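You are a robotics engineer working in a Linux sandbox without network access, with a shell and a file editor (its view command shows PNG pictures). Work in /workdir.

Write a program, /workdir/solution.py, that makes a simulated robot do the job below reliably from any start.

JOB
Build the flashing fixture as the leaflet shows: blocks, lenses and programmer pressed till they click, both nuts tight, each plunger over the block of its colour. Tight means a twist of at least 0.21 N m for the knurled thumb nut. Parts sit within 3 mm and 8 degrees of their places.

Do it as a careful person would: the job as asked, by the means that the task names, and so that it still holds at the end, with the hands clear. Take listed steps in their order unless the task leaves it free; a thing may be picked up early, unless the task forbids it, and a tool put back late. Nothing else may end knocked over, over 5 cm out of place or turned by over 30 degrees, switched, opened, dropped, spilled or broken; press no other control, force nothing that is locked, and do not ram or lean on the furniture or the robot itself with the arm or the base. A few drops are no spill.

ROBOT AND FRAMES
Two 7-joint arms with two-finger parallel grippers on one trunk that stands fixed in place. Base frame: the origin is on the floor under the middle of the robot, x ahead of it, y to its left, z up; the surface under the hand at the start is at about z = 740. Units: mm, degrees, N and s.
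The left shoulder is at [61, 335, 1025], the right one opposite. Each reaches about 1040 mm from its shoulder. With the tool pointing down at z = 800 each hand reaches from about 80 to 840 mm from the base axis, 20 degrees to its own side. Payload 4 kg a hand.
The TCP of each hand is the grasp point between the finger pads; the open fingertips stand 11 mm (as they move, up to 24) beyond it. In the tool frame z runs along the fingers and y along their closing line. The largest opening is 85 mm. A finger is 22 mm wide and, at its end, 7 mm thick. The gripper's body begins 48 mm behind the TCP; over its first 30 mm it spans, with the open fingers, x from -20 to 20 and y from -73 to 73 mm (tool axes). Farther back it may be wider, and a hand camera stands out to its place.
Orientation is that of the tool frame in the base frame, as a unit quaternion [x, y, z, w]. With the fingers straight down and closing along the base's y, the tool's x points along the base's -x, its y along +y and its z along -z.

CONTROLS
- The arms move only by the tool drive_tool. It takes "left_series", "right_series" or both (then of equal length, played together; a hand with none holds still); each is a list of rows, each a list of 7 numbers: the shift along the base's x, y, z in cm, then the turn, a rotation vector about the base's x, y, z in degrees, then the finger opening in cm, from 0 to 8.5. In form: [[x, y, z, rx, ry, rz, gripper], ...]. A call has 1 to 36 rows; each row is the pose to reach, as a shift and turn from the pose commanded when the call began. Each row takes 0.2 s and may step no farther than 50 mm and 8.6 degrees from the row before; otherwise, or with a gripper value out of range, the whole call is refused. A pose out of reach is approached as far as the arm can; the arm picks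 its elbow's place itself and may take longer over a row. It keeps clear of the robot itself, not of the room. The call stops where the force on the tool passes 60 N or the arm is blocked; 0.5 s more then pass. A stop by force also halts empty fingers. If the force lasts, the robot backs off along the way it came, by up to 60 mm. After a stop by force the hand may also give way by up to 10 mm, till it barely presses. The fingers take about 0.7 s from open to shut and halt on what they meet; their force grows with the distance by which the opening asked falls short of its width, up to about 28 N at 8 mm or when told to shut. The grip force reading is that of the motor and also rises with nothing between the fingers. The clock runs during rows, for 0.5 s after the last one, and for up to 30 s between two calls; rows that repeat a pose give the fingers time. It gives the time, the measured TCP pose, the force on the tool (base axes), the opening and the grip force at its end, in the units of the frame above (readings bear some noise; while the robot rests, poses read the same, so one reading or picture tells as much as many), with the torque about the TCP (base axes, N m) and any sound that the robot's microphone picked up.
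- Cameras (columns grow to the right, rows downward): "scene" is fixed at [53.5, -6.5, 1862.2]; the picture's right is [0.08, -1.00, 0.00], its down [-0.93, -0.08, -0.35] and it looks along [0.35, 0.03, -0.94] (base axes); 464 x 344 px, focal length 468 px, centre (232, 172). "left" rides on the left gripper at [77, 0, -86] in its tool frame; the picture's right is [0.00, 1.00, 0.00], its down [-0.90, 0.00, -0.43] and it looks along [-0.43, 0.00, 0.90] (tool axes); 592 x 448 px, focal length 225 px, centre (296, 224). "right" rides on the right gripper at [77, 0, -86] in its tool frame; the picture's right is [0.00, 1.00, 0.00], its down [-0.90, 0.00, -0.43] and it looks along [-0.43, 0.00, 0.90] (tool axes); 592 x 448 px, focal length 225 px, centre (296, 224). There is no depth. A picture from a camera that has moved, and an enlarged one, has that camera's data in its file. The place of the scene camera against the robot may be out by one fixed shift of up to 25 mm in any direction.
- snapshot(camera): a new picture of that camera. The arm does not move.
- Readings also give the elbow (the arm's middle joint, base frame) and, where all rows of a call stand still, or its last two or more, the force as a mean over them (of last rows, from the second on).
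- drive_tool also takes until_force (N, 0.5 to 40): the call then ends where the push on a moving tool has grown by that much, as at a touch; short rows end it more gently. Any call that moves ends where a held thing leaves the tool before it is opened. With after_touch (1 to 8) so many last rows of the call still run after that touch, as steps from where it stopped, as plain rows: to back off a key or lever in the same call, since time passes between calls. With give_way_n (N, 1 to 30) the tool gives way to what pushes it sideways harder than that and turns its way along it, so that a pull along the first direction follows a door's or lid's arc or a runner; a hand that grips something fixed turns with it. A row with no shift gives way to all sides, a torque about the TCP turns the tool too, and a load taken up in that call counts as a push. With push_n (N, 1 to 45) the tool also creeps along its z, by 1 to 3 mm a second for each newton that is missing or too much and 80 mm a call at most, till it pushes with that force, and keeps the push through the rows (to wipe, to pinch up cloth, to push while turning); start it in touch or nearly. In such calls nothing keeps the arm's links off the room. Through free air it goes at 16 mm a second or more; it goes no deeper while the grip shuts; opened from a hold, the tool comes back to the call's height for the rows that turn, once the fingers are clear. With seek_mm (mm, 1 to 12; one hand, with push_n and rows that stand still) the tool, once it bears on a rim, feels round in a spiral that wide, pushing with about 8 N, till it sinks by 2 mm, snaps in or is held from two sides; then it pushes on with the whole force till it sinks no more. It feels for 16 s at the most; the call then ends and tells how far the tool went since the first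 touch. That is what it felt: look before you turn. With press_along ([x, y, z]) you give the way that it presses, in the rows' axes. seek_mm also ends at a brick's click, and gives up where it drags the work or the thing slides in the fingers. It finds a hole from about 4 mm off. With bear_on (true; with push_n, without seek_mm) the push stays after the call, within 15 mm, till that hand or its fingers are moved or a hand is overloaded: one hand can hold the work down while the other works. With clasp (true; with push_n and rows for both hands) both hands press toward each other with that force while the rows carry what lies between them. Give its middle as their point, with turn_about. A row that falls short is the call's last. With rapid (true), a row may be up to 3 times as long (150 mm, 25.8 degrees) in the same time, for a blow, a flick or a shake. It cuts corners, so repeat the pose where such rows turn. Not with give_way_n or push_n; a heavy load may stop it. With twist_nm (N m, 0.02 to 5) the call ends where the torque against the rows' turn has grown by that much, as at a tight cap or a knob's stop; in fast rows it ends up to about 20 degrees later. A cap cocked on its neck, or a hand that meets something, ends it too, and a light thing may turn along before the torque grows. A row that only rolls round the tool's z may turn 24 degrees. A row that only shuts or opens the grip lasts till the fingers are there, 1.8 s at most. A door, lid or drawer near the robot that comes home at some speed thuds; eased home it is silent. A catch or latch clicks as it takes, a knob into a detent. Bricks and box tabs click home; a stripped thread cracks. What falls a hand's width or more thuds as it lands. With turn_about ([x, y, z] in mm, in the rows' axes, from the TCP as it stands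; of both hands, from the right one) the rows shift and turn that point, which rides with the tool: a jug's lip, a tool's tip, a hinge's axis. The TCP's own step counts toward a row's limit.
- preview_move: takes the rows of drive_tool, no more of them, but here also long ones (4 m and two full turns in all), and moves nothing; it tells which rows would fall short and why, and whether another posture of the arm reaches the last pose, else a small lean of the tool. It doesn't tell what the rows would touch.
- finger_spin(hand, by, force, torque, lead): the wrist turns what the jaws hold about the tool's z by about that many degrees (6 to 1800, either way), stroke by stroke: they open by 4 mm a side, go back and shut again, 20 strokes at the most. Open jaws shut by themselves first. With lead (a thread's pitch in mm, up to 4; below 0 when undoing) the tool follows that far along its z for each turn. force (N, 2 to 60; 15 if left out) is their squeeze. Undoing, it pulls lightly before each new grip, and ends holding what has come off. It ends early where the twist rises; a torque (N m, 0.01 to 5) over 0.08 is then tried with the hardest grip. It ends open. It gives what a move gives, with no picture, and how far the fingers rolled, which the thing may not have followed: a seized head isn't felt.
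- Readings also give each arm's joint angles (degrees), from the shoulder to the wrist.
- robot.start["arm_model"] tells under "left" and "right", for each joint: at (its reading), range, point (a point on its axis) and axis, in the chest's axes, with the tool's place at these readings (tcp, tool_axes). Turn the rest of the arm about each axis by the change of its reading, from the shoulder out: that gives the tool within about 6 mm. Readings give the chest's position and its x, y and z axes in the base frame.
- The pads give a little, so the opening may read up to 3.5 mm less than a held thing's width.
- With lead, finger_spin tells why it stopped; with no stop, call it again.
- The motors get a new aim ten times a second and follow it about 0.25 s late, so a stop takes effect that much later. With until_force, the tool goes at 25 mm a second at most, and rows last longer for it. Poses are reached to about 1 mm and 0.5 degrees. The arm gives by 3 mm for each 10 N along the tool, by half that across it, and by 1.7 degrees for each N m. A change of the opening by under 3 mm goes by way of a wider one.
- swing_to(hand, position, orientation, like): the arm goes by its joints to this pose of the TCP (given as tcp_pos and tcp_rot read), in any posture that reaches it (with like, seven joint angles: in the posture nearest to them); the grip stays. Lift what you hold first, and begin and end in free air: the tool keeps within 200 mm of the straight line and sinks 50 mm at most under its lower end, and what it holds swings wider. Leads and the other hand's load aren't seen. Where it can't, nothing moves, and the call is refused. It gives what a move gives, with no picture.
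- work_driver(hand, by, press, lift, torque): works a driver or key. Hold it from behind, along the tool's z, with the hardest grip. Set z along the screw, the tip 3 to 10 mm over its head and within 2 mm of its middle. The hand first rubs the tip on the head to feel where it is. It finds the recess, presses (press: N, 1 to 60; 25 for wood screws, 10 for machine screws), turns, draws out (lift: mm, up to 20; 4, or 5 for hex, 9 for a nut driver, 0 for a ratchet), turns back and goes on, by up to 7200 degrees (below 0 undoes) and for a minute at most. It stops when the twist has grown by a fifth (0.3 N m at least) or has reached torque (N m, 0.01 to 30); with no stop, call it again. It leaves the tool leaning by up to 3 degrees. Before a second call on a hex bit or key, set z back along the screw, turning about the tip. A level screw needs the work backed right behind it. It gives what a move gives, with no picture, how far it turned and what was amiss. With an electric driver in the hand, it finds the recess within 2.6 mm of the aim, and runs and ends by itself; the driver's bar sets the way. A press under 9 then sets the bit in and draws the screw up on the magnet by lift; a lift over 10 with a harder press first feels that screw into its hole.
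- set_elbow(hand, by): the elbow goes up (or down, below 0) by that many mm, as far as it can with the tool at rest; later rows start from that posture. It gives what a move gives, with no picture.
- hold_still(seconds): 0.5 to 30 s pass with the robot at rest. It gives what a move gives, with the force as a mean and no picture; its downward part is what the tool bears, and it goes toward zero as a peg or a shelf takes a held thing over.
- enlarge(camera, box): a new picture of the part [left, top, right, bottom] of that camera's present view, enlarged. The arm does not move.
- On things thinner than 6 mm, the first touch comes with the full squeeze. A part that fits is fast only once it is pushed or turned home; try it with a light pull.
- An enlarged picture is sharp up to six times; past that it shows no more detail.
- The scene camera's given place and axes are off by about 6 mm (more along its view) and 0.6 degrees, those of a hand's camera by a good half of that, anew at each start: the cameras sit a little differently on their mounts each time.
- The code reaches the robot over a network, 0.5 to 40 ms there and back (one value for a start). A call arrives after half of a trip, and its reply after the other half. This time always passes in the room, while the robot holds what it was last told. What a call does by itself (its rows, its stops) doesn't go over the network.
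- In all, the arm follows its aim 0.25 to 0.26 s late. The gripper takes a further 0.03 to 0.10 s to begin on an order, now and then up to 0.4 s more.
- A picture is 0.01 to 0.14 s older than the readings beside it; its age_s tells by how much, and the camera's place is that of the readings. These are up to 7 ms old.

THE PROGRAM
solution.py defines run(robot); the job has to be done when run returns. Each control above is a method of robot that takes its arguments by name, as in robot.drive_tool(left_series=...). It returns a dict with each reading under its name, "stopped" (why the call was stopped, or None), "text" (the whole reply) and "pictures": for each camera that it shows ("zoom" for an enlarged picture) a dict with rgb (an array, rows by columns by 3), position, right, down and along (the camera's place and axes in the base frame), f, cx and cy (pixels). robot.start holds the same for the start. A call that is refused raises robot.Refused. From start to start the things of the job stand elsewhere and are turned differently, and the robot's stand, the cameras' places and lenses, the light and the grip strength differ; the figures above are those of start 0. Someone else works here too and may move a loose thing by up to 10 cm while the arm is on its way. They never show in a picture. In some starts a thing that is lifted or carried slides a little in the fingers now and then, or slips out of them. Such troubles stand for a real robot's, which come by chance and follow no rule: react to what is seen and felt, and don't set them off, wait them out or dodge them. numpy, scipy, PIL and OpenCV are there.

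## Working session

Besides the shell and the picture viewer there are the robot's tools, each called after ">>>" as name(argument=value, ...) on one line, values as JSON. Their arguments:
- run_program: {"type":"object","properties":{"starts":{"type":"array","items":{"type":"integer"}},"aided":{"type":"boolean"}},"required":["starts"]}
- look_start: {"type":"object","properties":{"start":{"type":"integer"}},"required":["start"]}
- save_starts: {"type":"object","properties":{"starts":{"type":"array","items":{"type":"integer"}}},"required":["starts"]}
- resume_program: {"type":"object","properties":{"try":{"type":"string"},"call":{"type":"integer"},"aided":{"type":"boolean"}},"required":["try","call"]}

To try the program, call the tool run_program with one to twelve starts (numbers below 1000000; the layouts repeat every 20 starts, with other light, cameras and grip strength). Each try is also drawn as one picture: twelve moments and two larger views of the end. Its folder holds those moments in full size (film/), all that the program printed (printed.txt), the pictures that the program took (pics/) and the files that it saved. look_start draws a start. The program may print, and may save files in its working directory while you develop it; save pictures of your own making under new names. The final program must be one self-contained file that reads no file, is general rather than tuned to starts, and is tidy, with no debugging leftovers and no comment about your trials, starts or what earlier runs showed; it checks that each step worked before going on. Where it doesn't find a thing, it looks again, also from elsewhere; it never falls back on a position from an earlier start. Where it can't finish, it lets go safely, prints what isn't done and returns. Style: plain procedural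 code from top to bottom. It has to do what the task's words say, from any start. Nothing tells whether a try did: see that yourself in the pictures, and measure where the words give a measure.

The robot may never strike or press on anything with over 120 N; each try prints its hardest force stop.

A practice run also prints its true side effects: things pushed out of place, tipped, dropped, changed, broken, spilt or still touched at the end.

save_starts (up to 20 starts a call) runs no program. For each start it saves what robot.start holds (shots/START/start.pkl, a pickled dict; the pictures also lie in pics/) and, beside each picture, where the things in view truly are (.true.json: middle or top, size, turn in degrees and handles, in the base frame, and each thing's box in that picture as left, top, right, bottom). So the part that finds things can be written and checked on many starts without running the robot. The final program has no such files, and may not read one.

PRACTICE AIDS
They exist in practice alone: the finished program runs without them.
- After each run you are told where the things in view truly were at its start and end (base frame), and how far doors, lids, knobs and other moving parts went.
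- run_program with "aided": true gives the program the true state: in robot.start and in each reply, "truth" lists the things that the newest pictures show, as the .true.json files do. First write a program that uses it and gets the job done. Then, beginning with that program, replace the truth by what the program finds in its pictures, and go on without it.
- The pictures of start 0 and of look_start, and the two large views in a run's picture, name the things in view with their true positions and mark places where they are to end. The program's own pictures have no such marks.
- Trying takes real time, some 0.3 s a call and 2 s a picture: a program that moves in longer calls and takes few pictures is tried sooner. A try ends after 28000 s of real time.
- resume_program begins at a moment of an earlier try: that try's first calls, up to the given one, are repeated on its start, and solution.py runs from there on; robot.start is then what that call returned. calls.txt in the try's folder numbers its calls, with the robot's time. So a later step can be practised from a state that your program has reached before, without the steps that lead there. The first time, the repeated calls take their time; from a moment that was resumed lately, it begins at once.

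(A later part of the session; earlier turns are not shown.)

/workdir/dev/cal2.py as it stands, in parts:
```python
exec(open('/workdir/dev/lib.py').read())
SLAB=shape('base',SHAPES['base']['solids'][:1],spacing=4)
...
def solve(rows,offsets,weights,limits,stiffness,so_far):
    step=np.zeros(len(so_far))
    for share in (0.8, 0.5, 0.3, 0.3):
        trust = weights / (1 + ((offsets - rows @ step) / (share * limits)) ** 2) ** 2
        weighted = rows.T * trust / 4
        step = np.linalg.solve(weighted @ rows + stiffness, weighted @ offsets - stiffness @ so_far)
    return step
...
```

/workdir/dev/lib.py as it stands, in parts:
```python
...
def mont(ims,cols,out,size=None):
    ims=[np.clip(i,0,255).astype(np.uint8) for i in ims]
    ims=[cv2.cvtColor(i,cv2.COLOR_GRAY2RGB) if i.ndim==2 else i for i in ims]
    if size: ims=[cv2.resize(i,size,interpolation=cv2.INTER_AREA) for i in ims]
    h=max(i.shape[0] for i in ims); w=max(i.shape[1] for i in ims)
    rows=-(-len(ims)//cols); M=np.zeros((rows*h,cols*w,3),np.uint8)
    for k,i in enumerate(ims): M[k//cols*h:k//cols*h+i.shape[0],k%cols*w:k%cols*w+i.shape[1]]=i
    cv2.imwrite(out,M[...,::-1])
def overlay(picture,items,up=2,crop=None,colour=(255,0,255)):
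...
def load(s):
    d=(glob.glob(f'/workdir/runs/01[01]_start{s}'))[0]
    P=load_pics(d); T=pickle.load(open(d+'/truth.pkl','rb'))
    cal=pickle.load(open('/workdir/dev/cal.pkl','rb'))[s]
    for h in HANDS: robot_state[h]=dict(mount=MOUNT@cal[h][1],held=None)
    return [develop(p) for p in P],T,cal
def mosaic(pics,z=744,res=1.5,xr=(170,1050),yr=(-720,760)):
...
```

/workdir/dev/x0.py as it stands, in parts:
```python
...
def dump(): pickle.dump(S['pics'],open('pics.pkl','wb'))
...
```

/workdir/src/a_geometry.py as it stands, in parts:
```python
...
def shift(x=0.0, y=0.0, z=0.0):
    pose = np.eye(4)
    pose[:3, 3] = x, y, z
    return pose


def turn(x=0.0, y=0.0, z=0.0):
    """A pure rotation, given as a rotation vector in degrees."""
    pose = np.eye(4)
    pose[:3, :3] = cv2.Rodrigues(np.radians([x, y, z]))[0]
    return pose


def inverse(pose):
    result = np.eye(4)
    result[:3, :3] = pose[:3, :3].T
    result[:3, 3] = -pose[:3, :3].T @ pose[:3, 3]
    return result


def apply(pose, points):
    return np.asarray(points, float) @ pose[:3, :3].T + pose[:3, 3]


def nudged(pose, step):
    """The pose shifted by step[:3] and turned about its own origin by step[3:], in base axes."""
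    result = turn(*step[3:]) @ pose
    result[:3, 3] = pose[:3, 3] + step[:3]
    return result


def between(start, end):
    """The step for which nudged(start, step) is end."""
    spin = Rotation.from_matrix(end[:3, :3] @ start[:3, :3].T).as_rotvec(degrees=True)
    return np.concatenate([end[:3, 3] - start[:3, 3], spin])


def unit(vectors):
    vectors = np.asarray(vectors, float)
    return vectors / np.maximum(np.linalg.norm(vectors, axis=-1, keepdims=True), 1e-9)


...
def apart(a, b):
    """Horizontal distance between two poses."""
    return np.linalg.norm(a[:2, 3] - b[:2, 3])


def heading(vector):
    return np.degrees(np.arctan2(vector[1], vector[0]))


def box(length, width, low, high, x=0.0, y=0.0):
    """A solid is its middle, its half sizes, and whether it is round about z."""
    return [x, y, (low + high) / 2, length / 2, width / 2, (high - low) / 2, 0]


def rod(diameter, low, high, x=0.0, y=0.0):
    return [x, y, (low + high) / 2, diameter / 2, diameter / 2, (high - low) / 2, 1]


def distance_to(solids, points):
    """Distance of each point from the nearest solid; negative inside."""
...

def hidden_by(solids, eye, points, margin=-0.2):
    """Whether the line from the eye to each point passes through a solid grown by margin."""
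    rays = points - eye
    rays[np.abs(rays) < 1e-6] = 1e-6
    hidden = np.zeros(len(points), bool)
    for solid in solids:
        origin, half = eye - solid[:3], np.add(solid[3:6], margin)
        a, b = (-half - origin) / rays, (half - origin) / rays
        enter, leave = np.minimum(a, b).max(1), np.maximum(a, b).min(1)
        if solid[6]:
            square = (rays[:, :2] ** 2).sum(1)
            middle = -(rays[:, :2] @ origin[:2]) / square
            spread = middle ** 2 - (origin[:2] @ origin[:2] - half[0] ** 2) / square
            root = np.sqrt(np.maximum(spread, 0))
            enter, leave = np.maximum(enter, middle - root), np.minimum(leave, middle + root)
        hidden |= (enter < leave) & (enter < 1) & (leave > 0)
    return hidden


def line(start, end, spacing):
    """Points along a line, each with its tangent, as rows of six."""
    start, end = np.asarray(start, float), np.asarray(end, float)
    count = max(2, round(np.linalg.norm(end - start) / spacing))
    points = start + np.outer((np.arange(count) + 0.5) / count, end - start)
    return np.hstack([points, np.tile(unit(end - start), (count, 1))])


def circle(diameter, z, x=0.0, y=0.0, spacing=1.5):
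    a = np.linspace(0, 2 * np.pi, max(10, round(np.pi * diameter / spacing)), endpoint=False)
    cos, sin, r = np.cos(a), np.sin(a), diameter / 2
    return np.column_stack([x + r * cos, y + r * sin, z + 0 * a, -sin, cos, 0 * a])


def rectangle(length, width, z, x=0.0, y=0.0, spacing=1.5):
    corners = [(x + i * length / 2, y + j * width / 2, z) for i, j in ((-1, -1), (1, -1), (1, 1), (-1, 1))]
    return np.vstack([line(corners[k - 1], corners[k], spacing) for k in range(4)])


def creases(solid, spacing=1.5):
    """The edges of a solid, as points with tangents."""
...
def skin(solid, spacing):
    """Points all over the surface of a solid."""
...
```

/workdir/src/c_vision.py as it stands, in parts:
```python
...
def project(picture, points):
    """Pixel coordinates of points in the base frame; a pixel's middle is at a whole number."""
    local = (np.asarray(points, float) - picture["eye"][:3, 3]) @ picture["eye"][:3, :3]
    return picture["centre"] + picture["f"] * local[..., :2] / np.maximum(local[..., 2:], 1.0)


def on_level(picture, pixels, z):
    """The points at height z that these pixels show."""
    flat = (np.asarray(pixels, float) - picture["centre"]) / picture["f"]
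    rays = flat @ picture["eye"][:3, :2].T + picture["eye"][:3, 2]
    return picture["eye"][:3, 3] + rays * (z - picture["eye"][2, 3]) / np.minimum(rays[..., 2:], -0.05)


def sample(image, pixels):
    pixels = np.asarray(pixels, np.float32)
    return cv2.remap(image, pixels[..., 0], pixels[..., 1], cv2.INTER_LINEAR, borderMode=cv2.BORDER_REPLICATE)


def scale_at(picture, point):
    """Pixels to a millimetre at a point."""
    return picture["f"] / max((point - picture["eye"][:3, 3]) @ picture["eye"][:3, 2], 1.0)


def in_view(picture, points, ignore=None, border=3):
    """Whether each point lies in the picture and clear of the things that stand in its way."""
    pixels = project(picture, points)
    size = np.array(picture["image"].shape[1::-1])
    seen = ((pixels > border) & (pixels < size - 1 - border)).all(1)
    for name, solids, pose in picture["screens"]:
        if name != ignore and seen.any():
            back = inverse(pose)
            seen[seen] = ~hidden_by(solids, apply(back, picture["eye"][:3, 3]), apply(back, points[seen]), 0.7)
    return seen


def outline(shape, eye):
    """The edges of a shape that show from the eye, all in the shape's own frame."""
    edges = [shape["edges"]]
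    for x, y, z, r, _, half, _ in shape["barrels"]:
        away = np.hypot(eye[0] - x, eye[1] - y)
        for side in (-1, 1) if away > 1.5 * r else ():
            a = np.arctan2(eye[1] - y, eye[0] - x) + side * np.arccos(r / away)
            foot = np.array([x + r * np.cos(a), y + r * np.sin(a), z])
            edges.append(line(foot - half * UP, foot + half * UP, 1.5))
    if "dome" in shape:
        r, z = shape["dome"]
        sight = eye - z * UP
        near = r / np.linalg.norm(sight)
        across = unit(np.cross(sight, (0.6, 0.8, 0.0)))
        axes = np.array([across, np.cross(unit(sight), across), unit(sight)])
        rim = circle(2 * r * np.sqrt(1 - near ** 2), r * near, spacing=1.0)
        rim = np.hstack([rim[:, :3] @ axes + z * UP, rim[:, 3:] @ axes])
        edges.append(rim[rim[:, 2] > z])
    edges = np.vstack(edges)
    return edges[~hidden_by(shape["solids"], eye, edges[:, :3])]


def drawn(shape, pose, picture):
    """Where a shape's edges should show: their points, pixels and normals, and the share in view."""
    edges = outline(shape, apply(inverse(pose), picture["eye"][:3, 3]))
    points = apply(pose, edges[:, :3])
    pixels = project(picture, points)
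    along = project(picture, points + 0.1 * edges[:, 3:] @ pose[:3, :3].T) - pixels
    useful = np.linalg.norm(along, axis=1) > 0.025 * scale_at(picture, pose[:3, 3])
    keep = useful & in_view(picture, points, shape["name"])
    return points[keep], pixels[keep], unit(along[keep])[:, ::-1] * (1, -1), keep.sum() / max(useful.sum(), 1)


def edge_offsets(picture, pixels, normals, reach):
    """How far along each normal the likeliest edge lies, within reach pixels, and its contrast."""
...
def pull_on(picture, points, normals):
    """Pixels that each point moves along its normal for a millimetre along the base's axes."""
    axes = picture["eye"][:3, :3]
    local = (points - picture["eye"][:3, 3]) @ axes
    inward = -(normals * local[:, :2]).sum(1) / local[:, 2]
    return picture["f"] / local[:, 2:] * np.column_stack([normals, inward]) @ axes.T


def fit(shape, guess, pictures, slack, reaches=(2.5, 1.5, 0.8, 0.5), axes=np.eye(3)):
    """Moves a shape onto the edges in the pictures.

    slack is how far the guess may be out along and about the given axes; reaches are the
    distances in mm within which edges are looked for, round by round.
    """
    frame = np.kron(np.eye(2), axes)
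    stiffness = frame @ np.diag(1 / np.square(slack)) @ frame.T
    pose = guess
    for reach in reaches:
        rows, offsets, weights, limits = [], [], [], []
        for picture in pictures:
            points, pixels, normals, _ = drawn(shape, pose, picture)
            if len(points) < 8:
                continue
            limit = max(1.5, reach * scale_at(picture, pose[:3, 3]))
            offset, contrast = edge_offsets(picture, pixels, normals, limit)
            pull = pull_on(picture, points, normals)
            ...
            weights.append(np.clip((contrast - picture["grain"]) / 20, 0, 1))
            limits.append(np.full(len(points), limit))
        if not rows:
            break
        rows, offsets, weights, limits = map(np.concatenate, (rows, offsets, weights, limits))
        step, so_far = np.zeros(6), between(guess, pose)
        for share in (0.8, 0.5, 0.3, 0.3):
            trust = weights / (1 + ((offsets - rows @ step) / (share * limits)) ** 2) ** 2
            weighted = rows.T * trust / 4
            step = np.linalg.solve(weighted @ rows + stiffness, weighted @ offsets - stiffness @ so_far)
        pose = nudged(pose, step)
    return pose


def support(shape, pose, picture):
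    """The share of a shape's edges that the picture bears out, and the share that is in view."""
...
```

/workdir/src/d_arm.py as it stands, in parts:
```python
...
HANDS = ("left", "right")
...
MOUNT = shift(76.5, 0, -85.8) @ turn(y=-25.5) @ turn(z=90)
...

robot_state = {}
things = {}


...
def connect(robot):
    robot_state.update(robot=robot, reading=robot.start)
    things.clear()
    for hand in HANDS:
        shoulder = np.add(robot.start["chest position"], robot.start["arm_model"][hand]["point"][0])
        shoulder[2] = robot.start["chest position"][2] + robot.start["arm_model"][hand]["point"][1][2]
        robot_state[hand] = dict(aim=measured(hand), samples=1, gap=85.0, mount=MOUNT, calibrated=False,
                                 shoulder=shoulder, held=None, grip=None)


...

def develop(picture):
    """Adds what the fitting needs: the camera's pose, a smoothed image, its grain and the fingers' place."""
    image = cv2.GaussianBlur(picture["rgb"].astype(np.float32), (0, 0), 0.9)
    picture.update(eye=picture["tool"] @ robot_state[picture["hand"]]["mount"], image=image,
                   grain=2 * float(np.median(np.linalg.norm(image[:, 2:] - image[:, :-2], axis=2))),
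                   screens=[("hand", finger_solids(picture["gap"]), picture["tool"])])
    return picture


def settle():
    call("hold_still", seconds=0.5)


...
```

```bash
cd /workdir; cat > src/b_shapes.py <<'EOF'


# ---------------------------------------------------------------- the things of the job

TABLE = 740.0
DECK = 24.0
POSTS = (-115.0, 115.0)
SOCKETS = {"red": -62.0, "yellow": 0.0, "blue": 62.0}
LAMPS = {"green": (-88.0, -44.0), "red": (-26.0, -44.0)}
HEADER = (86.0, -46.0)

# Hue and its tolerance, then the ranges of saturation and of brightness against the table's.
PAINTS = dict(red=(0, 12, 0.35, 1, 0.15, 9), orange=(22, 9, 0.4, 1, 0.15, 9), yellow=(47, 15, 0.35, 1, 0.15, 9),
              green=(130, 35, 0.3, 1, 0.15, 9), blue=(224, 14, 0.42, 1, 0.15, 9), deck=(212, 10, 0.18, 0.62, 0.3, 9),
              white=(0, 180, 0, 0.25, 0.7, 9), bright=(0, 180, 0, 0.25, 1.15, 9), dark=(0, 180, 0, 0.3, 0, 0.78),
              brass=(42, 24, 0.03, 1, 0.4, 9))


def shape(solids, coat, marks=(), sharp=None, spacing=1.5, **more):
    """A thing's solids, points that show its paint, its edges (those of the sharp solids, and marks) and its skin."""
    sharp = solids if sharp is None else sharp
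    points = np.vstack([skin(solid, 3.5 if min(solid[3:5]) < 30 else 5 if solid[3] > 97 else 12) for solid in solids])
    points = points[distance_to(solids, points) > -0.5]
    middle = (points.min(0) + points.max(0)) / 2
    return dict(solids=solids, coat=np.asarray(coat, float)[:, :3], barrels=[solid for solid in sharp if solid[6]],
                edges=np.vstack([creases(solid, spacing) for solid in sharp] + list(marks)), skin=points,
                middle=middle, radius=np.linalg.norm(points - middle, axis=1).max(), **more)


def base_shape():
    slab = [box(279.6, 115.6, 0, DECK - 1)]
    posts = [rod(10, DECK, 95, x) for x in POSTS] + [rod(8, 95, 114.3, x) for x in POSTS]
    walls = [box(31 if j else 3, 3 if j else 31, DECK, DECK + 6, x + 14 * i, 14 * j)
             for x in SOCKETS.values() for i, j in ((-1, 0), (1, 0), (0, -1), (0, 1))]
    collars = [rod(16.1, DECK, DECK + 3, *lamp) for lamp in LAMPS.values()]
    pegs = [rod(8, DECK + 3, DECK + 13, *lamp) for lamp in LAMPS.values()]
    header = [box(30.2, 10.2, DECK, DECK + 6, *HEADER)]
    marks = [circle(3.2, DECK + 0.1, x + i, j, 0.8) for x in SOCKETS.values() for i in (-6, 6) for j in (-6, 6)]
    marks += [rectangle(30.9, 30.9, DECK + 6, x) for x in SOCKETS.values()]
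    marks += [circle(size, DECK + z, *lamp) for lamp in LAMPS.values() for size, z in ((22, 0.1), (16.1, 3))]
    marks += [creases(header[0], 2.5), creases(slab[0], 6)]
    coat = rectangle(266, 108, DECK, spacing=20)
    return shape(slab + posts + walls + collars + pegs + header, coat, marks, posts, 4, footprint=(280, 116, DECK))


def tray_shape(fittings, marks=()):
    rim = [box(310 if j else 5, 5 if j else 240, 0, 10, 152.5 * i, 117.5 * j) for i, j in ((-1, 0), (1, 0), (0, -1), (0, 1))]
    marks = [rectangle(309, 239, 8, spacing=8), *marks]
    coat = rectangle(290, 220, 4, spacing=30)
    return shape([box(310, 240, 0, 4)] + rim + fittings, coat, marks, fittings, 4, footprint=(310, 240, 8))


def leaflet_shape():
    steps = [box(193 - 0.62 * z, 420, z, z + 16, 0.31 * z) for z in range(0, 256, 16)]
    corners = [(-96.5, -210, 2), (61.5, -210, 257), (61.5, 210, 257), (-96.5, 210, 2)]
    marks = [line(corners[k - 1], corners[k], 10) for k in range(4)]
    leaflet = shape(steps, line((-93, -200, 8), (-93, 200, 8), 20), marks, [], footprint=(193, 420, 2))
    return dict(leaflet, edges=leaflet["edges"] - (2, 0, 0, 0, 0, 0))


def strip_shape(width, height, hole):
    holes = [circle(11, height, x) for x in POSTS] + [circle(hole, height, x) for x in SOCKETS.values()]
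    coat = rectangle(252, width - 7, height, spacing=15)
    return shape([box(260, width, 0, height)], coat, holes, spacing=4, footprint=(260, width, 16 + height))


def tube_shape(diameter, bore, height):
    marks = [circle(bore, 0), circle(bore, height)]
    return shape([rod(diameter, 0, height)], circle((diameter + bore) / 2, height), marks, rests=[(0, 360)])


def block_shape():
    body = [box(24, 24, 0, 15)]
    pins = [rod(2.2, 15, 25, i, j) for i in (-6, 6) for j in (-6, 6)]
    return shape(body + pins, skin(box(19, 19, 3, 13), 8), sharp=body, rests=[(0, 90)])


def lens_shape():
    solids = [rod(16, 0, 9), rod(13, 9, 13.5), rod(7, 13.5, 16)]
    lens = shape(solids, skin(rod(11, 3, 12), 5), [circle(16, 0)], [], dome=(8.0, 9.0), rests=[(0, 360)])
    return dict(lens, barrels=solids[:1])


SHAPES = {
    "base": base_shape(),
    "rail tray": tray_shape([box(8, 124, 4, 16, x, 36) for x in (-93, 93)]),
    "rack tray": tray_shape([box(24, 170, 4, 35, 105), box(13, 34, 4, 11, -103, -65)],
                            [circle(9, 35, 105, y) for y in SOCKETS.values()]),
    "leaflet": leaflet_shape(),
    "block": block_shape(),
    "lens": lens_shape(),
    "programmer": shape([box(35.5, 13.6, 7.5, 29), box(26, 6, 0, 7.5)], skin(box(31, 10, 11, 26), 9),
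                        [rectangle(9, 3.4, 29)], rests=[(0, 180)]),
    "bush": tube_shape(22, 12.4, 16),
    "plate": strip_shape(54, 8, 40.8),
    "ring": shape([rod(48, 7, 16), rod(39, 0, 7)], circle(43, 16, spacing=5), [circle(37.7, 16), circle(33, 0)],
                  rests=[(0, 360)]),
    "sleeve": tube_shape(20, 12.4, 40),
    "bar": strip_shape(28, 10, 9),
    "nut": shape([rod(30, 5, 15), rod(16, 0, 5)], circle(20, 15, spacing=3), [circle(10.3, 0), circle(10.3, 15)],
                 rests=[(0, 360)]),
    "plunger": shape([rod(22, 0, 12), rod(8, -36, 0), rod(18, 12, 14), rod(5, -38, -36)], skin(rod(16, 3, 10), 6),
                     rests=[(101, 360), (78, 360)]),
}

KIT = [("base", "deck"), ("rail tray", "dark"), ("rack tray", "dark"), ("leaflet", "bright"), ("plate", "orange"),
       ("bar", "bright"), ("programmer", "orange"), *[("lens", colour) for colour in LAMPS],
       *[(kind, colour) for kind in ("block", "plunger") for colour in SOCKETS],
       *[("bush", "brass")] * 2, *[("ring", "white")] * 3, *[("sleeve", "dark")] * 2, *[("nut", "white")] * 2]

things = []


def fingertip_reach(gap):
    """How far the fingertips stand beyond the TCP at this opening."""
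    return np.interp(gap, (0, 15, 30, 45, 60, 72, 85), (23.8, 24.3, 23.6, 21.7, 18.8, 15.5, 10.9))


def finger_solids(gap):
    tip = fingertip_reach(gap)
    solids = [box(40, 146, -100, -48)]
    for side in (-1, 1):
        for length, inner, outer, low, high in ((22, 0, 7, -38, 0), (23, 7, 13.5, -38, -5.5),
                                                (30, 0, 21, -44, -31), (36, 0, 34, -56, -37), (38, 0, 44, -75, -56)):
            outer = min(outer, 75 - gap / 2)
            solids.append(box(length, outer - inner, tip + low, tip + high, 0, side * (gap + inner + outer) / 2))
    return solids


WRIST_SOLIDS = [rod(92, -360, -85), box(38, 46, -130, -77, 78), box(28, 46, -130, -76, -45), box(60, 92, -185, -130, 55)]
EOF
python3 - <<'EOF'
s=open('/workdir/src/c_vision.py').read()
old=s[s.index('def in_view'):s.index('def outline')]
new='''def middle_of(thing, pose=None):
    return apply(thing["pose"] if pose is None else pose, thing["middle"])


def in_view(picture, points, subject=None):
    """Whether each point lies in the picture, hidden neither by the hand nor by any thing but the subject."""
    pixels = project(picture, points)
    seen = ((pixels > 3) & (pixels < np.array(picture["image"].shape[1::-1]) - 4)).all(1)
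    eye = picture["eye"][:3, 3]
    screens = [(finger_solids(picture["gap"]), picture["tool"], picture["tool"][:3, 3], 90)]
    screens += [(thing["solids"], thing["pose"], middle_of(thing), thing["radius"])
                for thing in things if thing is not subject and thing["pose"] is not None]
    rays = unit(points - eye)
    for solids, pose, middle, radius in screens:
        near = seen & (((middle - eye) ** 2).sum() - (rays @ (middle - eye)) ** 2 < radius ** 2)
        if near.any():
            back = inverse(pose)
            seen[near] = ~hidden_by(solids, apply(back, eye), apply(back, points[near]), -0.4)
    return seen


'''
s=s.replace(old,new).replace('in_view(picture, points, shape["name"])','in_view(picture, points, shape)')
s=s.replace('''    pose = guess
    for reach in reaches:''','''    pose, firmness = guess, np.zeros((6, 6))
    for reach in reaches:''').replace('''            weighted = rows.T * trust / 4
            step = np.linalg.solve(weighted @ rows + stiffness, weighted @ offsets - stiffness @ so_far)
        pose = nudged(pose, step)
    return pose
''','''            firmness = (rows.T * trust / 4) @ rows
            step = np.linalg.solve(firmness + stiffness, (rows.T * trust / 4) @ offsets - stiffness @ so_far)
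        pose = nudged(pose, step)
    return pose, firmness
''').replace('''distances in mm within which edges are looked for, round by round.
''','''distances in mm within which edges are looked for, round by round. Gives the pose, and the
    matrix that tells how firmly the edges fix it.
''')
open('/workdir/src/c_vision.py','w').write(s)
s=open('/workdir/src/a_geometry.py').read()
old=s[s.index('def hidden_by'):s.index('def line(')]
new='''def hidden_by(solids, eye, points, margin=-0.2):
    """Whether the line from the eye to each point passes through a solid grown by margin."""
    solids = np.array(solids)[:, None]
    rays = points - eye
    rays[np.abs(rays) < 1e-6] = 1e-6
    origin, half = eye - solids[..., :3], solids[..., 3:6] + margin
    a, b = (-half - origin) / rays, (half - origin) / rays
    enter, leave = np.minimum(a, b).max(2), np.maximum(a, b).min(2)
    square = (rays[:, :2] ** 2).sum(1)
    middle = -(rays[:, :2] * origin[..., :2]).sum(2) / square
    spread = middle ** 2 - ((origin[..., :2] ** 2).sum(2) - half[..., 0] ** 2) / square
    root = np.where(solids[..., 6], np.sqrt(np.maximum(spread, 0)), np.inf)
    enter, leave = np.maximum(enter, middle - root), np.minimum(leave, middle + root)
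    return ((enter < leave) & (enter < 1) & (leave > 0)).any(0)


'''
open('/workdir/src/a_geometry.py','w').write(s.replace(old,new))
EOF
cat > src/c_zfinding.py <<'EOF'


# ---------------------------------------------------------------- finding things

def painted(picture, paint):
    """The mask of the pixels that have this paint."""
    if "tones" not in picture:
        picture["tones"] = cv2.cvtColor(picture["image"] / robot_state[picture["hand"]]["grey"], cv2.COLOR_RGB2HSV)
    if paint not in picture:
        hue, tolerance, *ranges = PAINTS[paint]
        h, s, v = cv2.split(picture["tones"])
        picture[paint] = np.float32((np.abs((h - hue + 180) % 360 - 180) <= tolerance) & (s >= ranges[0])
                                    & (s <= ranges[1]) & (v >= ranges[2]) & (v <= ranges[3]))
    return picture[paint]


def table_grey(pictures):
    """The colour that the bare table has in a camera's pictures."""
    pixels = np.vstack([picture["image"][::6, ::6].reshape(-1, 3) for picture in pictures])
    _, saturation, value = cv2.cvtColor(pixels[None], cv2.COLOR_RGB2HSV)[0].T
    return np.median(pixels[(saturation < 0.35) & (value > np.percentile(value, 35))], axis=0)


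def rating(thing, pose, pictures):
    """How well the pictures that show the place bear the thing out there, from 0 to 1."""
    total, weight = 0.0, 1e-6
    coat = apply(pose, thing["coat"])
    for picture in pictures:
        edges, share = support(thing, pose, picture)
        seen = in_view(picture, coat, thing)
        if seen.any():
            paint = sample(painted(picture, thing["paint"]), project(picture, coat[seen])[None]).mean()
            total += share ** 2 * edges * min(1.0, paint / 0.7)
            weight += share ** 2
    return total / max(weight, 0.1)


def showing(pictures, thing, pose):
    """The pictures in whose frame a thing at this pose lies, wholly or in part."""
    middle = middle_of(thing, pose)
    return [picture for picture in pictures
            if (np.abs(project(picture, middle) - np.array(picture["image"].shape[1::-1]) / 2)
                < np.array(picture["image"].shape[1::-1]) / 2 + 0.6 * thing["radius"] * scale_at(picture, middle)).all()]


def coarse(picture, point):
    """A copy of the picture at about a pixel to the mm at a point, with its edges sorted by direction."""
    factor = min(1.0, round(1.1 / scale_at(picture, point), 1) or 0.1)
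    if factor not in picture:
        image = cv2.resize(picture["image"], None, fx=factor, fy=factor, interpolation=cv2.INTER_AREA)
        image = cv2.GaussianBlur(image, (0, 0), 0.4 if factor > 0.7 else 0.8)
        du, dv = (cv2.Sobel(image, cv2.CV_32F, i, 1 - i) / 4 for i in (1, 0))
        uu, uv, vv = (du * du).sum(2), (du * dv).sum(2), (dv * dv).sum(2)
        size = np.sqrt(uu + vv)
        strength = np.maximum(size - picture["grain"] / 2, 0) / (size + 12)
        layers = [strength * ((np.cos(a) ** 2 * uu + np.sin(2 * a) * uv + np.sin(a) ** 2 * vv) / (size ** 2 + 1)) ** 4
                  for a in np.arange(12) * np.pi / 12]
        picture[factor] = dict({key: picture[key] for key in ("hand", "tool", "eye", "gap")}, image=image,
                               layers=np.float32(layers), f=picture["f"] * factor,
                               centre=(picture["centre"] + 0.5) * factor - 0.5)
    return picture[factor]


def slide(thing, pose, picture, reach):
    """Slides a thing's edges over the picture by up to reach mm; gives the best match and the pose there."""
    middle = middle_of(thing, pose)
    small = coarse(picture, middle)
    _, pixels, normals, share = drawn(thing, pose, small)
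    if len(pixels) < 8:
        return 0.0, pose
    half = int(reach * scale_at(small, middle)) + 1
    kinds = np.round(np.arctan2(normals[:, 1], normals[:, 0]) * 12 / np.pi).astype(int) % 12
    match = sum(cv2.getRectSubPix(small["layers"][kind], (2 * half + 1,) * 2, tuple(pixel))
                for kind, pixel in zip(kinds, pixels.tolist())) / len(pixels)
    _, best, _, place = cv2.minMaxLoc(match)
    moved = on_level(small, project(small, middle) + place - half, middle[2])
    return best * min(1.0, 2 * share), shift(*(moved - middle)) @ pose


def plan_view(pictures, paint, z, step=3.0):
    """The table from above at height z: the share of the pictures in which each spot has the paint."""
    x, y = np.meshgrid(*[np.arange(-900, 900, step)] * 2)
    spots = np.stack([x + 600, y, 0 * x + z], -1)
    total, count = np.zeros((2,) + x.shape, np.float32)
    for picture in pictures:
        pixels = project(picture, spots)
        inside = ((pixels > 0) & (pixels < picture["image"].shape[1::-1])).all(2)
        total += inside * sample(painted(picture, paint), pixels)
        count += inside
    return total / np.maximum(count, 1)


def rectangles(view, length, width, count, step=3.0):
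    """Poses of the rectangles of this size that stand out best in a plan view."""
    found = []
    centre = np.array(view.shape) / 2
    band = min(15, width / 2 - 2)
    for yaw in range(0, 180, 2):
        spin = cv2.getRotationMatrix2D(tuple(centre), yaw, 1)
        turned = cv2.warpAffine(view, spin, view.shape)
        sizes = [tuple(2 * round((side / 2 + grow) / step - 0.5) + 1 for side in (length, width)) for grow in (-band, 0, band)]
        core, whole, around = (cv2.boxFilter(turned, -1, size, normalize=False) for size in sizes)
        areas = np.prod(sizes, axis=1).astype(float)
        contrast = (whole - core) / (areas[1] - areas[0]) - (around - whole) / (areas[2] - areas[1])
        for _ in range(count):
            _, best, _, place = cv2.minMaxLoc(contrast)
            cv2.circle(contrast, place, int(width / step), -1, -1)
            x, y = (cv2.invertAffineTransform(spin) @ (*place, 1) - centre) * step
            found.append((best, shift(x + 600, y, TABLE) @ turn(z=yaw)))
    poses = []
    for _, pose in sorted(found, key=lambda item: -item[0]):
        if len(poses) < count and all(apart(pose, other) > width for other in poses):
            poses.append(pose)
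    return poses


def find_large(thing, pictures):
    """Finds a large thing by its outline; gives its rating and pose."""
    length, width, height = thing["footprint"]
    rise = shift(z=16 if thing["kind"] in ("plate", "bar") else 0)
    results = [(0.0, None)]
    for spot in rectangles(plan_view(pictures, thing["paint"], TABLE + height), length, width, 3):
        for guess in (rise @ spot, rise @ spot @ turn(z=180)):
            views = showing(pictures, thing, guess)
            pose = fit(thing, guess, views, (8, 8, 0.5, 0.1, 0.1, 4), (8, 5, 3, 2, 1.2))[0]
            results.append((rating(thing, pose, views), pose))
    return max(results, key=lambda result: result[0])
EOF
python3 - <<'EOF'
s=open('/workdir/src/d_arm.py').read()
s=s.replace("robot_state = {}\nthings = {}\n","robot_state = {}\n").replace("    things.clear()\n","    things[:] = [dict(SHAPES[kind], kind=kind, paint=paint, pose=None, fitted=False) for kind, paint in KIT]\n")
s=s.replace(''',
                   screens=[("hand", finger_solids(picture["gap"]), picture["tool"])])''',')')
s=s.replace("its grain and the fingers' place","and its grain").replace("image, and its","image and its")
open('/workdir/src/d_arm.py','w').write(s)
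s=open('/workdir/dev/lib.py').read()
s=s.replace("    return [develop(p) for p in P],T,cal","""    P=[develop(p) for p in P]
    things[:] = [dict(SHAPES[kind], kind=kind, paint=paint, pose=None, fitted=False) for kind, paint in KIT]
    for h in HANDS: robot_state[h]['grey']=table_grey([p for p in P if p['hand']==h and p['f']<450])
    return P,T,cal""")
open('/workdir/dev/lib.py','w').write(s)
EOF
cat > dev/e1.py <<'EOF'
exec(open('/workdir/dev/lib.py').read())
out={}
for s in range(20):
    P,T,cal=load(s); S=[p for p in P if p['f']<450]; t0=time.time(); msg=''
    for t in things[:6]:
        sc,pose=find_large(t,S); t['pose']=pose
        msg+=f" {t['kind'][:4]} {sc:.2f} {pose[0,3]:.0f},{pose[1,3]:.0f},{heading(pose[:,0]):.0f}|"
    out[s]=[t['pose'] for t in things[:6]]
    print(s,msg,round(time.time()-t0),flush=True)
pickle.dump(out,open('dev/large.pkl','wb'))
EOF
python3 dev/e1.py
```

```text
0  base 0.88 440,30,-90| rail 0.26 404,327,0| rack 0.86 408,-265,0| leaf 0.56 735,13,-4| plat 0.93 405,387,0| bar 0.77 405,317,0| 11
1  base 0.85 490,130,-90| rail 0.27 451,441,2| rack 0.76 459,-165,0| leaf 0.73 755,49,-0| plat 1.00 448,504,-178| bar 1.00 450,434,-178| 10
2  base 0.86 440,-20,-90| rail 0.25 401,302,-8| rack 0.87 408,-314,-0| leaf 0.52 740,-73,-1| plat 0.89 410,362,-8| bar 0.74 400,293,172| 10
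3  base 0.87 490,31,-90| rail 0.26 456,327,0| rack 0.85 458,-264,-0| leaf 0.42 442,231,-90| plat 0.94 455,387,0| bar 0.55 454,318,0| 10
4  base 0.88 463,206,35| rail 0.29 504,-118,-180| rack 0.89 509,-115,0| leaf 0.58 835,203,5| plat 0.88 502,534,-0| bar 0.94 502,463,180| 10
5  base 0.73 490,131,-90| rail 0.24 465,431,-5| rack 0.75 458,-165,-0| leaf 0.65 770,118,1| plat 0.92 470,494,175| bar 0.84 463,425,175| 9
6  base 0.84 540,180,-90| rail 0.32 504,-111,-180| rack 0.74 508,-114,-0| leaf 0.41 439,395,-92| plat 0.89 504,544,178| bar 0.86 502,475,178| 11
7  base 0.82 640,80,-90| rail 0.25 606,377,-0| rack 0.61 607,-214,-0| leaf 0.88 943,28,1| plat 0.97 605,437,-180| bar 0.80 604,367,-180| 11
8  base 0.78 490,130,-90| rail 0.25 459,418,-0| rack 0.76 458,-164,-0| leaf 0.18 945,226,1| plat 0.93 458,478,-0| bar 0.86 458,407,180| 11
9  base 0.90 491,180,-90| rail 0.27 487,484,-2| rack 0.40 456,-115,-0| leaf 0.12 405,399,-91| plat 0.90 489,548,178| bar 1.00 487,479,-2| 11
10  base 0.89 490,130,-90| rail 0.29 441,413,1| rack 0.86 458,-165,0| leaf 0.51 837,338,-92| plat 0.99 439,473,-179| bar 0.99 440,403,-179| 11
11  base 0.79 488,159,176| rail 0.27 503,-165,-180| rack 0.81 508,-165,-0| leaf 0.69 826,62,1| plat 0.99 505,487,-0| bar 0.96 505,417,180| 10
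12  base 0.76 436,116,85| rail 0.27 405,434,0| rack 0.54 405,-163,0| leaf 0.34 718,115,2| plat 0.97 405,494,0| bar 0.96 405,424,-180| 11
13  base 0.41 433,76,-89| rail 0.25 414,366,-1| rack 0.82 409,-215,-0| leaf 0.10 952,203,0| plat 0.48 416,428,-1| bar 0.40 415,357,-1| 10
14  base 0.88 487,122,-180| rail 0.27 479,320,-1| rack 0.59 457,-263,-1| leaf 0.09 906,-204,180| plat 0.94 479,381,-1| bar 0.81 478,311,179| 11
15  base 0.85 540,180,-90| rail 0.29 503,-116,-180| rack 0.12 503,-114,179| leaf 0.32 424,537,90| plat 0.08 497,788,-0| bar 0.98 507,454,0| 10
16  base 0.82 540,180,-90| rail 0.24 519,501,1| rack 0.61 510,-112,0| leaf 0.53 843,228,-5| plat 0.87 517,559,-179| bar 0.99 519,489,-179| 11
17  base 0.86 490,30,-90| rail 0.30 456,326,-0| rack 0.67 458,-264,-0| leaf 0.69 775,85,0| plat 0.95 455,387,0| bar 0.80 455,317,-180| 11
18  base 0.68 490,-20,-90| rail 0.25 444,291,3| rack 0.44 454,-314,-1| leaf 0.24 945,29,1| plat 0.91 440,354,3| bar 0.77 443,284,-177| 10
19  base 0.89 440,30,-90| rail 0.28 404,326,0| rack 0.85 409,-265,0| leaf 0.44 729,26,4| plat 0.92 404,387,0| bar 0.79 404,317,-180| 11
```

```bash
cd /workdir; cat >> src/c_zfinding.py <<'EOF'


def calibrate(hand, base, pictures):
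    """Finds how the hand's camera sits on its mount, and where the base is, from slanted views of the base."""
    for first in (True, False):
        system = np.diag(1 / np.square([10, 10, 0.1, 0.1, 0.1, 5, 4, 4, 5, 0.4, 0.4, 0.4]))
        sums = -system @ np.r_[0, 0, base["pose"][2, 3] - TABLE, 0, 0, 0, between(MOUNT, robot_state[hand]["mount"])]
        for picture in pictures:
            pose = base["pose"]
            if first:
                tries = [slide(base, shift(z=z) @ pose, picture, 25) for z in range(-12, 13, 4)]
                pose = max(tries, key=lambda result: result[0])[1]
            pose, firmness = fit(base, pose, [picture], (4, 4, 4, 1, 1, 2), (2.5, 1.5, 1, 0.6) if first else (0.6, 0.5))
            axes = picture["tool"][:3, :3]
            lever = np.radians(np.cross(axes.T, pose[:3, 3] - picture["eye"][:3, 3])).T
            rows = np.hstack([np.eye(6), -np.block([[axes, lever], [0 * axes, axes]])])
            system += rows.T @ firmness @ rows
            sums += rows.T @ firmness @ between(base["pose"], pose)
        step = np.linalg.solve(system, sums)
        base["pose"] = nudged(base["pose"], step[:6])
        robot_state[hand]["mount"] = nudged(robot_state[hand]["mount"], step[6:])
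        for picture in pictures:
            develop(picture)
EOF
python3 - <<'EOF'
s=open('/workdir/src/d_arm.py').read()
old=s[s.index('def develop'):s.index('def settle')]
new='''def develop(picture):
    """Adds what the fitting needs: the camera's pose, a smoothed image and its grain."""
    image = cv2.GaussianBlur(picture["rgb"].astype(np.float32), (0, 0), 0.9)
    picture.update(eye=picture["tool"] @ robot_state[picture["hand"]]["mount"], image=image, copies={},
                   grain=2 * float(np.median(np.linalg.norm(image[:, 2:] - image[:, :-2], axis=2))))
    return picture


'''
open('/workdir/src/d_arm.py','w').write(s.replace(old,new))
s=open('/workdir/src/c_zfinding.py').read()
s=s.replace('if factor not in picture:','if factor not in picture["copies"]:').replace('''        picture[factor] = dict({key: picture[key] for key in ("hand", "tool", "eye", "gap")}, image=image,
                               layers=np.float32(layers), f=picture["f"] * factor,
                               centre=(picture["centre"] + 0.5) * factor - 0.5)
    return picture[factor]''','''        picture["copies"][factor] = dict(tool=picture["tool"], eye=picture["eye"], gap=picture["gap"], image=image,
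                                         layers=np.float32(layers), f=picture["f"] * factor,
                                         centre=(picture["centre"] + 0.5) * factor - 0.5)
    return picture["copies"][factor]''')
open('/workdir/src/c_zfinding.py','w').write(s)
EOF
cat > dev/e2.py <<'EOF'
exec(open('/workdir/dev/lib.py').read())
out={}; D=[]
for s in range(20):
    P,T,cal=load(s); t0=time.time()
    for h in HANDS: robot_state[h]['mount']=MOUNT
    P=[develop(p) for p in P]; S=[p for p in P if p['f']<450]
    base=things[0]; sc,base['pose']=find_large(base,S); guess=shift(*T[0]['centre'][:2],TABLE)@turn(z=T[0]['yaw'])
    msg=f"{s} {sc:.2f} {between(guess,base['pose'])[[0,1,5]]}"; out[s]={}
    for h in HANDS:
        pics=[p for p in P if p['hand']==h and p['f']>450]
        calibrate(h,base,pics); out[s][h]=(base['pose'],inverse(MOUNT)@robot_state[h]['mount'])
        msg+=f" | {between(guess,base['pose'])[[0,1,5]]} {rating(base,base['pose'],pics):.2f}"
        D.append(between(MOUNT,robot_state[h]['mount']))
    print(msg,round(time.time()-t0),flush=True)
print(np.mean(D,0),np.std(D,0))
pickle.dump(out,open('dev/cal.pkl','wb'))
EOF
python3 dev/e2.py
```

```text
0 0.60 [0.2  1.53 0.14] | [0.06 0.37 0.05] 0.93 | [0.16 0.28 0.1 ] 0.96 5
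1 0.68 [-1.69  0.1   0.01] | [ 0.01 -0.07 -0.11] 0.93 | [ 0.06 -0.1  -0.02] 0.92 4
2 0.58 [ 4.28 -0.4  -0.14] | [ 0.08  0.46 -0.2 ] 0.95 | [-0.29  0.34 -0.04] 0.96 4
3 0.74 [0.34 2.65 0.04] | [0.02 0.2  0.08] 0.93 | [ 0.13  0.41 -0.15] 0.94 5
4 0.69 [ 3.69  0.74 -0.54] | [ 0.69  0.31 -0.48] 0.94 | [ 0.09  0.19 -0.46] 0.93 5
5 0.69 [-3.87 -3.14  0.28] | [-0.25  0.01  0.14] 0.94 | [-0.74  0.59 -0.28] 0.92 4
6 0.77 [1.46 2.14 0.14] | [-0.13  0.38  0.09] 0.94 | [ 0.09 -0.15  0.33] 0.93 5
7 0.64 [-3.42  4.33  0.11] | [-0.22  0.42  0.11] 0.93 | [-0.14  0.54 -0.19] 0.92 4
8 0.71 [ 0.42 -0.23 -0.26] | [ 0.42  0.62 -0.23] 0.93 | [ 0.17 -0.04 -0.19] 0.92 4
9 0.75 [1.83 3.24 0.12] | [0.52 0.1  0.2 ] 0.94 | [ 0.55 -0.01  0.07] 0.93 4
10 0.64 [-1.    5.32  0.15] | [-0.38  0.26 -0.04] 0.93 | [-0.14  0.22  0.01] 0.95 4
11 0.78 [ 6.82 -3.15 -0.12] | [ 0.12 -0.1   0.14] 0.93 | [0.02 0.   0.17] 0.94 5
12 0.53 [  -1.27   -2.32 -179.59] | [  -0.23    0.18 -179.47] 0.70 | [   0.03    0.2  -179.44] 0.69 5
13 0.46 [-4.98  3.05  0.3 ] | [ 0.02  0.26 -0.19] 0.91 | [0.13 0.4  0.06] 0.93 5
14 0.72 [ 0.17 -2.84  0.19] | [-0.37  0.32  0.06] 0.93 | [0.1  0.37 0.37] 0.92 4
15 0.61 [0.14 0.87 0.47] | [ 0.06 -0.02 -0.16] 0.95 | [-0.39  0.54  0.19] 0.93 5
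16 0.79 [0.32 1.57 0.14] | [-0.09  0.04 -0.03] 0.94 | [-0.02  0.01  0.14] 0.94 5
17 0.66 [0.87 0.73 0.52] | [-0.37  0.1   0.18] 0.93 | [0.07 0.03 0.18] 0.91 5
18 0.59 [ 1.26 -1.12 -0.42] | [-0.09  0.63 -0.07] 0.92 | [-0.22  0.62 -0.24] 0.91 5
19 0.53 [ 2.11 -2.21 -0.18] | [-0.27  0.27  0.23] 0.93 | [ 0.18 -0.17  0.01] 0.95 4
[ 0.13  0.39 -0.5   0.02 -0.02 -0.  ] [1.91 1.93 3.19 0.24 0.2  0.16]
```

```bash
cd /workdir; python3 - <<'EOF'
s=open('/workdir/src/c_zfinding.py').read()
s=s.replace('''            results.append((rating(thing, pose, views), pose))
    return max''','''            results.append((rating(thing, pose, views) + accent(thing, pose, views), pose))
    return max''').replace('''def find_large''','''def accent(thing, pose, pictures):
    """How much red there is where the base has its red socket; it tells the base's two ends apart."""
    if thing["kind"] != "base":
        return 0.0
    points = apply(pose, skin(box(40, 40, DECK + 5, DECK + 6, SOCKETS["red"]), 2))
    return max([sample(painted(picture, "red"), project(picture, points)[None]).mean() for picture in pictures] + [0])


def find_large''')
open('/workdir/src/c_zfinding.py','w').write(s)
EOF
sed -i 's/for s in range(20):/out=pickle.load(open("dev\/cal.pkl","rb"))\nfor s in (12,):/' dev/e2.py; python3 dev/e2.py | head -1
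cat > dev/refine.py <<'EOF'
exec(open('/workdir/dev/lib.py').read())
def all_edges(shape,eye):
    s=dict(shape); s['solids']=[box(.01,.01,-900,-899.99)]
    return outline(s,eye)
def dim_rows(make,par,keys,pose,picture,reach,cache):
    if not cache:
        cache['0']=make(par)
        for k in keys: cache[k]=make({**par,k:par[k]+1e-3})
    sh=cache['0']; eye=apply(inverse(pose),picture['eye'][:3,3])
    E=all_edges(sh,eye); vis=~hidden_by(sh['solids'],eye,E[:,:3])
    pts=apply(pose,E[:,:3]); px=project(picture,pts)
    along=project(picture,pts+.1*E[:,3:]@pose[:3,:3].T)-px
    keep=vis&(np.linalg.norm(along,axis=1)>.025*scale_at(picture,pose[:3,3]))&in_view(picture,pts)
    if keep.sum()<8: return None
    n=unit(along[keep])[:,::-1]*(1,-1); pts=pts[keep]
    limit=max(1.5,reach*scale_at(picture,pose[:3,3]))
    o,c=edge_offsets(picture,px[keep],n,limit); pull=pull_on(picture,pts,n)
    J=[]
    for k in keys:
        E2=all_edges(cache[k],eye)
        J.append((((E2[keep,:3]-E[keep,:3])@pose[:3,:3].T)*pull).sum(1)/1e-3 if len(E2)==len(E) else 0*o)
    return pts,pull,np.array(J).T,o,np.clip((c-picture['grain'])/20,0,1),np.full(len(o),limit)
def refine(make,par,sets,slack,reaches=(3,2,1.5,1,1,.8,.8),keys=None):
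    """sets: dict(pics,pose[,slack])"""
    keys=keys or list(par); par=dict(par)
    for S in sets: S['guess']=S['pose']
    for reach in reaches:
        cache={}; H=np.eye(len(keys))*.3; g=np.zeros(len(keys)); store=[]; res=[]
        for S in sets:
            stiff=np.diag(1/np.square(S.get('slack',slack))); eq=[]
            for p in S['pics']:
                r=dim_rows(make,par,keys,S['pose'],p,reach,cache)
                if r: pts,pull,J,o,w,l=r; eq.append((np.hstack([pull,np.radians(np.cross(pts-S['pose'][:3,3],pull))]),J,o,w,l))
            if not eq: continue
            A,J,o,w,l=map(np.concatenate,zip(*eq)); res.append(np.median(np.abs(o))); w=w/(1+(o/(.6*l))**2)**2/4
            Ai=np.linalg.inv(A.T*w@A+stiff); B=A.T*w@J; ga=A.T*w@o-stiff@between(S['guess'],S['pose'])
            H+=J.T*w@J-B.T@Ai@B; g+=J.T*w@o-B.T@Ai@ga; store.append((S,Ai,B,ga))
        d=np.linalg.solve(H,g)
        for k,v in zip(keys,d): par[k]+=v
        for S,Ai,B,ga in store: S['pose']=nudged(S['pose'],Ai@(ga-B@d))
    print(round(np.mean(res),2),{k:round(float(par[k]),2) for k in keys})
    return par
def quick(solids,marks=(),sharp=None,spacing=1.5,**more):
    sharp=solids if sharp is None else sharp
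    return dict(solids=solids,barrels=[s for s in sharp if s[6]],edges=np.vstack([creases(s,spacing) for s in sharp]+list(marks)),**more)
EOF
cat > dev/e3.py <<'EOF'
exec(open('/workdir/dev/refine.py').read())
L=pickle.load(open('dev/large.pkl','rb')); rack=[];rail=[]
for s in (0,1,2,3,4,5,6,8,10,11,17,19):
    P,T,cal=load(s); S=[p for p in P if p['f']<450]
    rack.append(dict(pics=showing(S,things[2],L[s][2]),pose=L[s][2]))
    if s not in (4,6,11): rail.append(dict(pics=showing(S,things[1],L[s][1]),pose=L[s][1],screens=L[s][4:6]))
def mk(q):
    f=[box(q['rw'],q['rl'],q['fl'],q['rh'],q['rx'],q['ry']),box(q['hw'],q['hl'],4,q['hh'],q['hx'],q['hy'])]
    return quick(f,[rectangle(q['L'],q['W'],q['z'],spacing=8)]+[circle(q['d'],q['rh'],q['rx'],q['ry']+y*q['p']) for y in (-1,0,1)],spacing=3)
par=refine(mk,dict(L=309,W=239,z=8,rw=24,rl=170,fl=4,rh=35,rx=101,ry=0,hw=13,hl=34,hh=11,hx=-106,hy=-65,d=9,p=62),rack,(3,3,.05,.05,.05,2))
ims=[overlay(p,[(mk(par),rack[3]['pose'])],3,900) for p in rack[3]['pics'][:4]]
mont(ims,2,'a.png')
print([ (r['pose'][:2,3]).round(1) for r in rack])
EOF
python3 dev/e3.py
```

```text
12 0.80 [-0.38 -1.87  0.59] | [-0.26  0.18  0.47] 0.91 | [0.02 0.19 0.5 ] 0.92 5
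0.81 {'L': 309.73, 'W': 237.97, 'z': 9.99, 'rw': 22.18, 'rl': 169.33, 'fl': 4.19, 'rh': 33.09, 'rx': 103.61, 'ry': -0.0, 'hw': 11.89, 'hl': 33.71, 'hh': 10.14, 'hx': -104.86, 'hy': -64.1, 'd': 7.42, 'p': 61.96}
[array([ 407.1, -264.8]), array([ 457.3, -165.4]), array([ 406.3, -314.1]), array([ 457.2, -264.4]), array([ 507.8, -114.8]), array([ 456.9, -164.1]), array([ 506.9, -114.7]), array([ 457.7, -164.4]), array([ 456.6, -164.5]), array([ 506.9, -165.2]), array([ 457.3, -265.2]), array([ 407.4, -265.6])]Exception ignored on flushing sys.stdout:
BrokenPipeError: [Errno 32] Broken pipe
```

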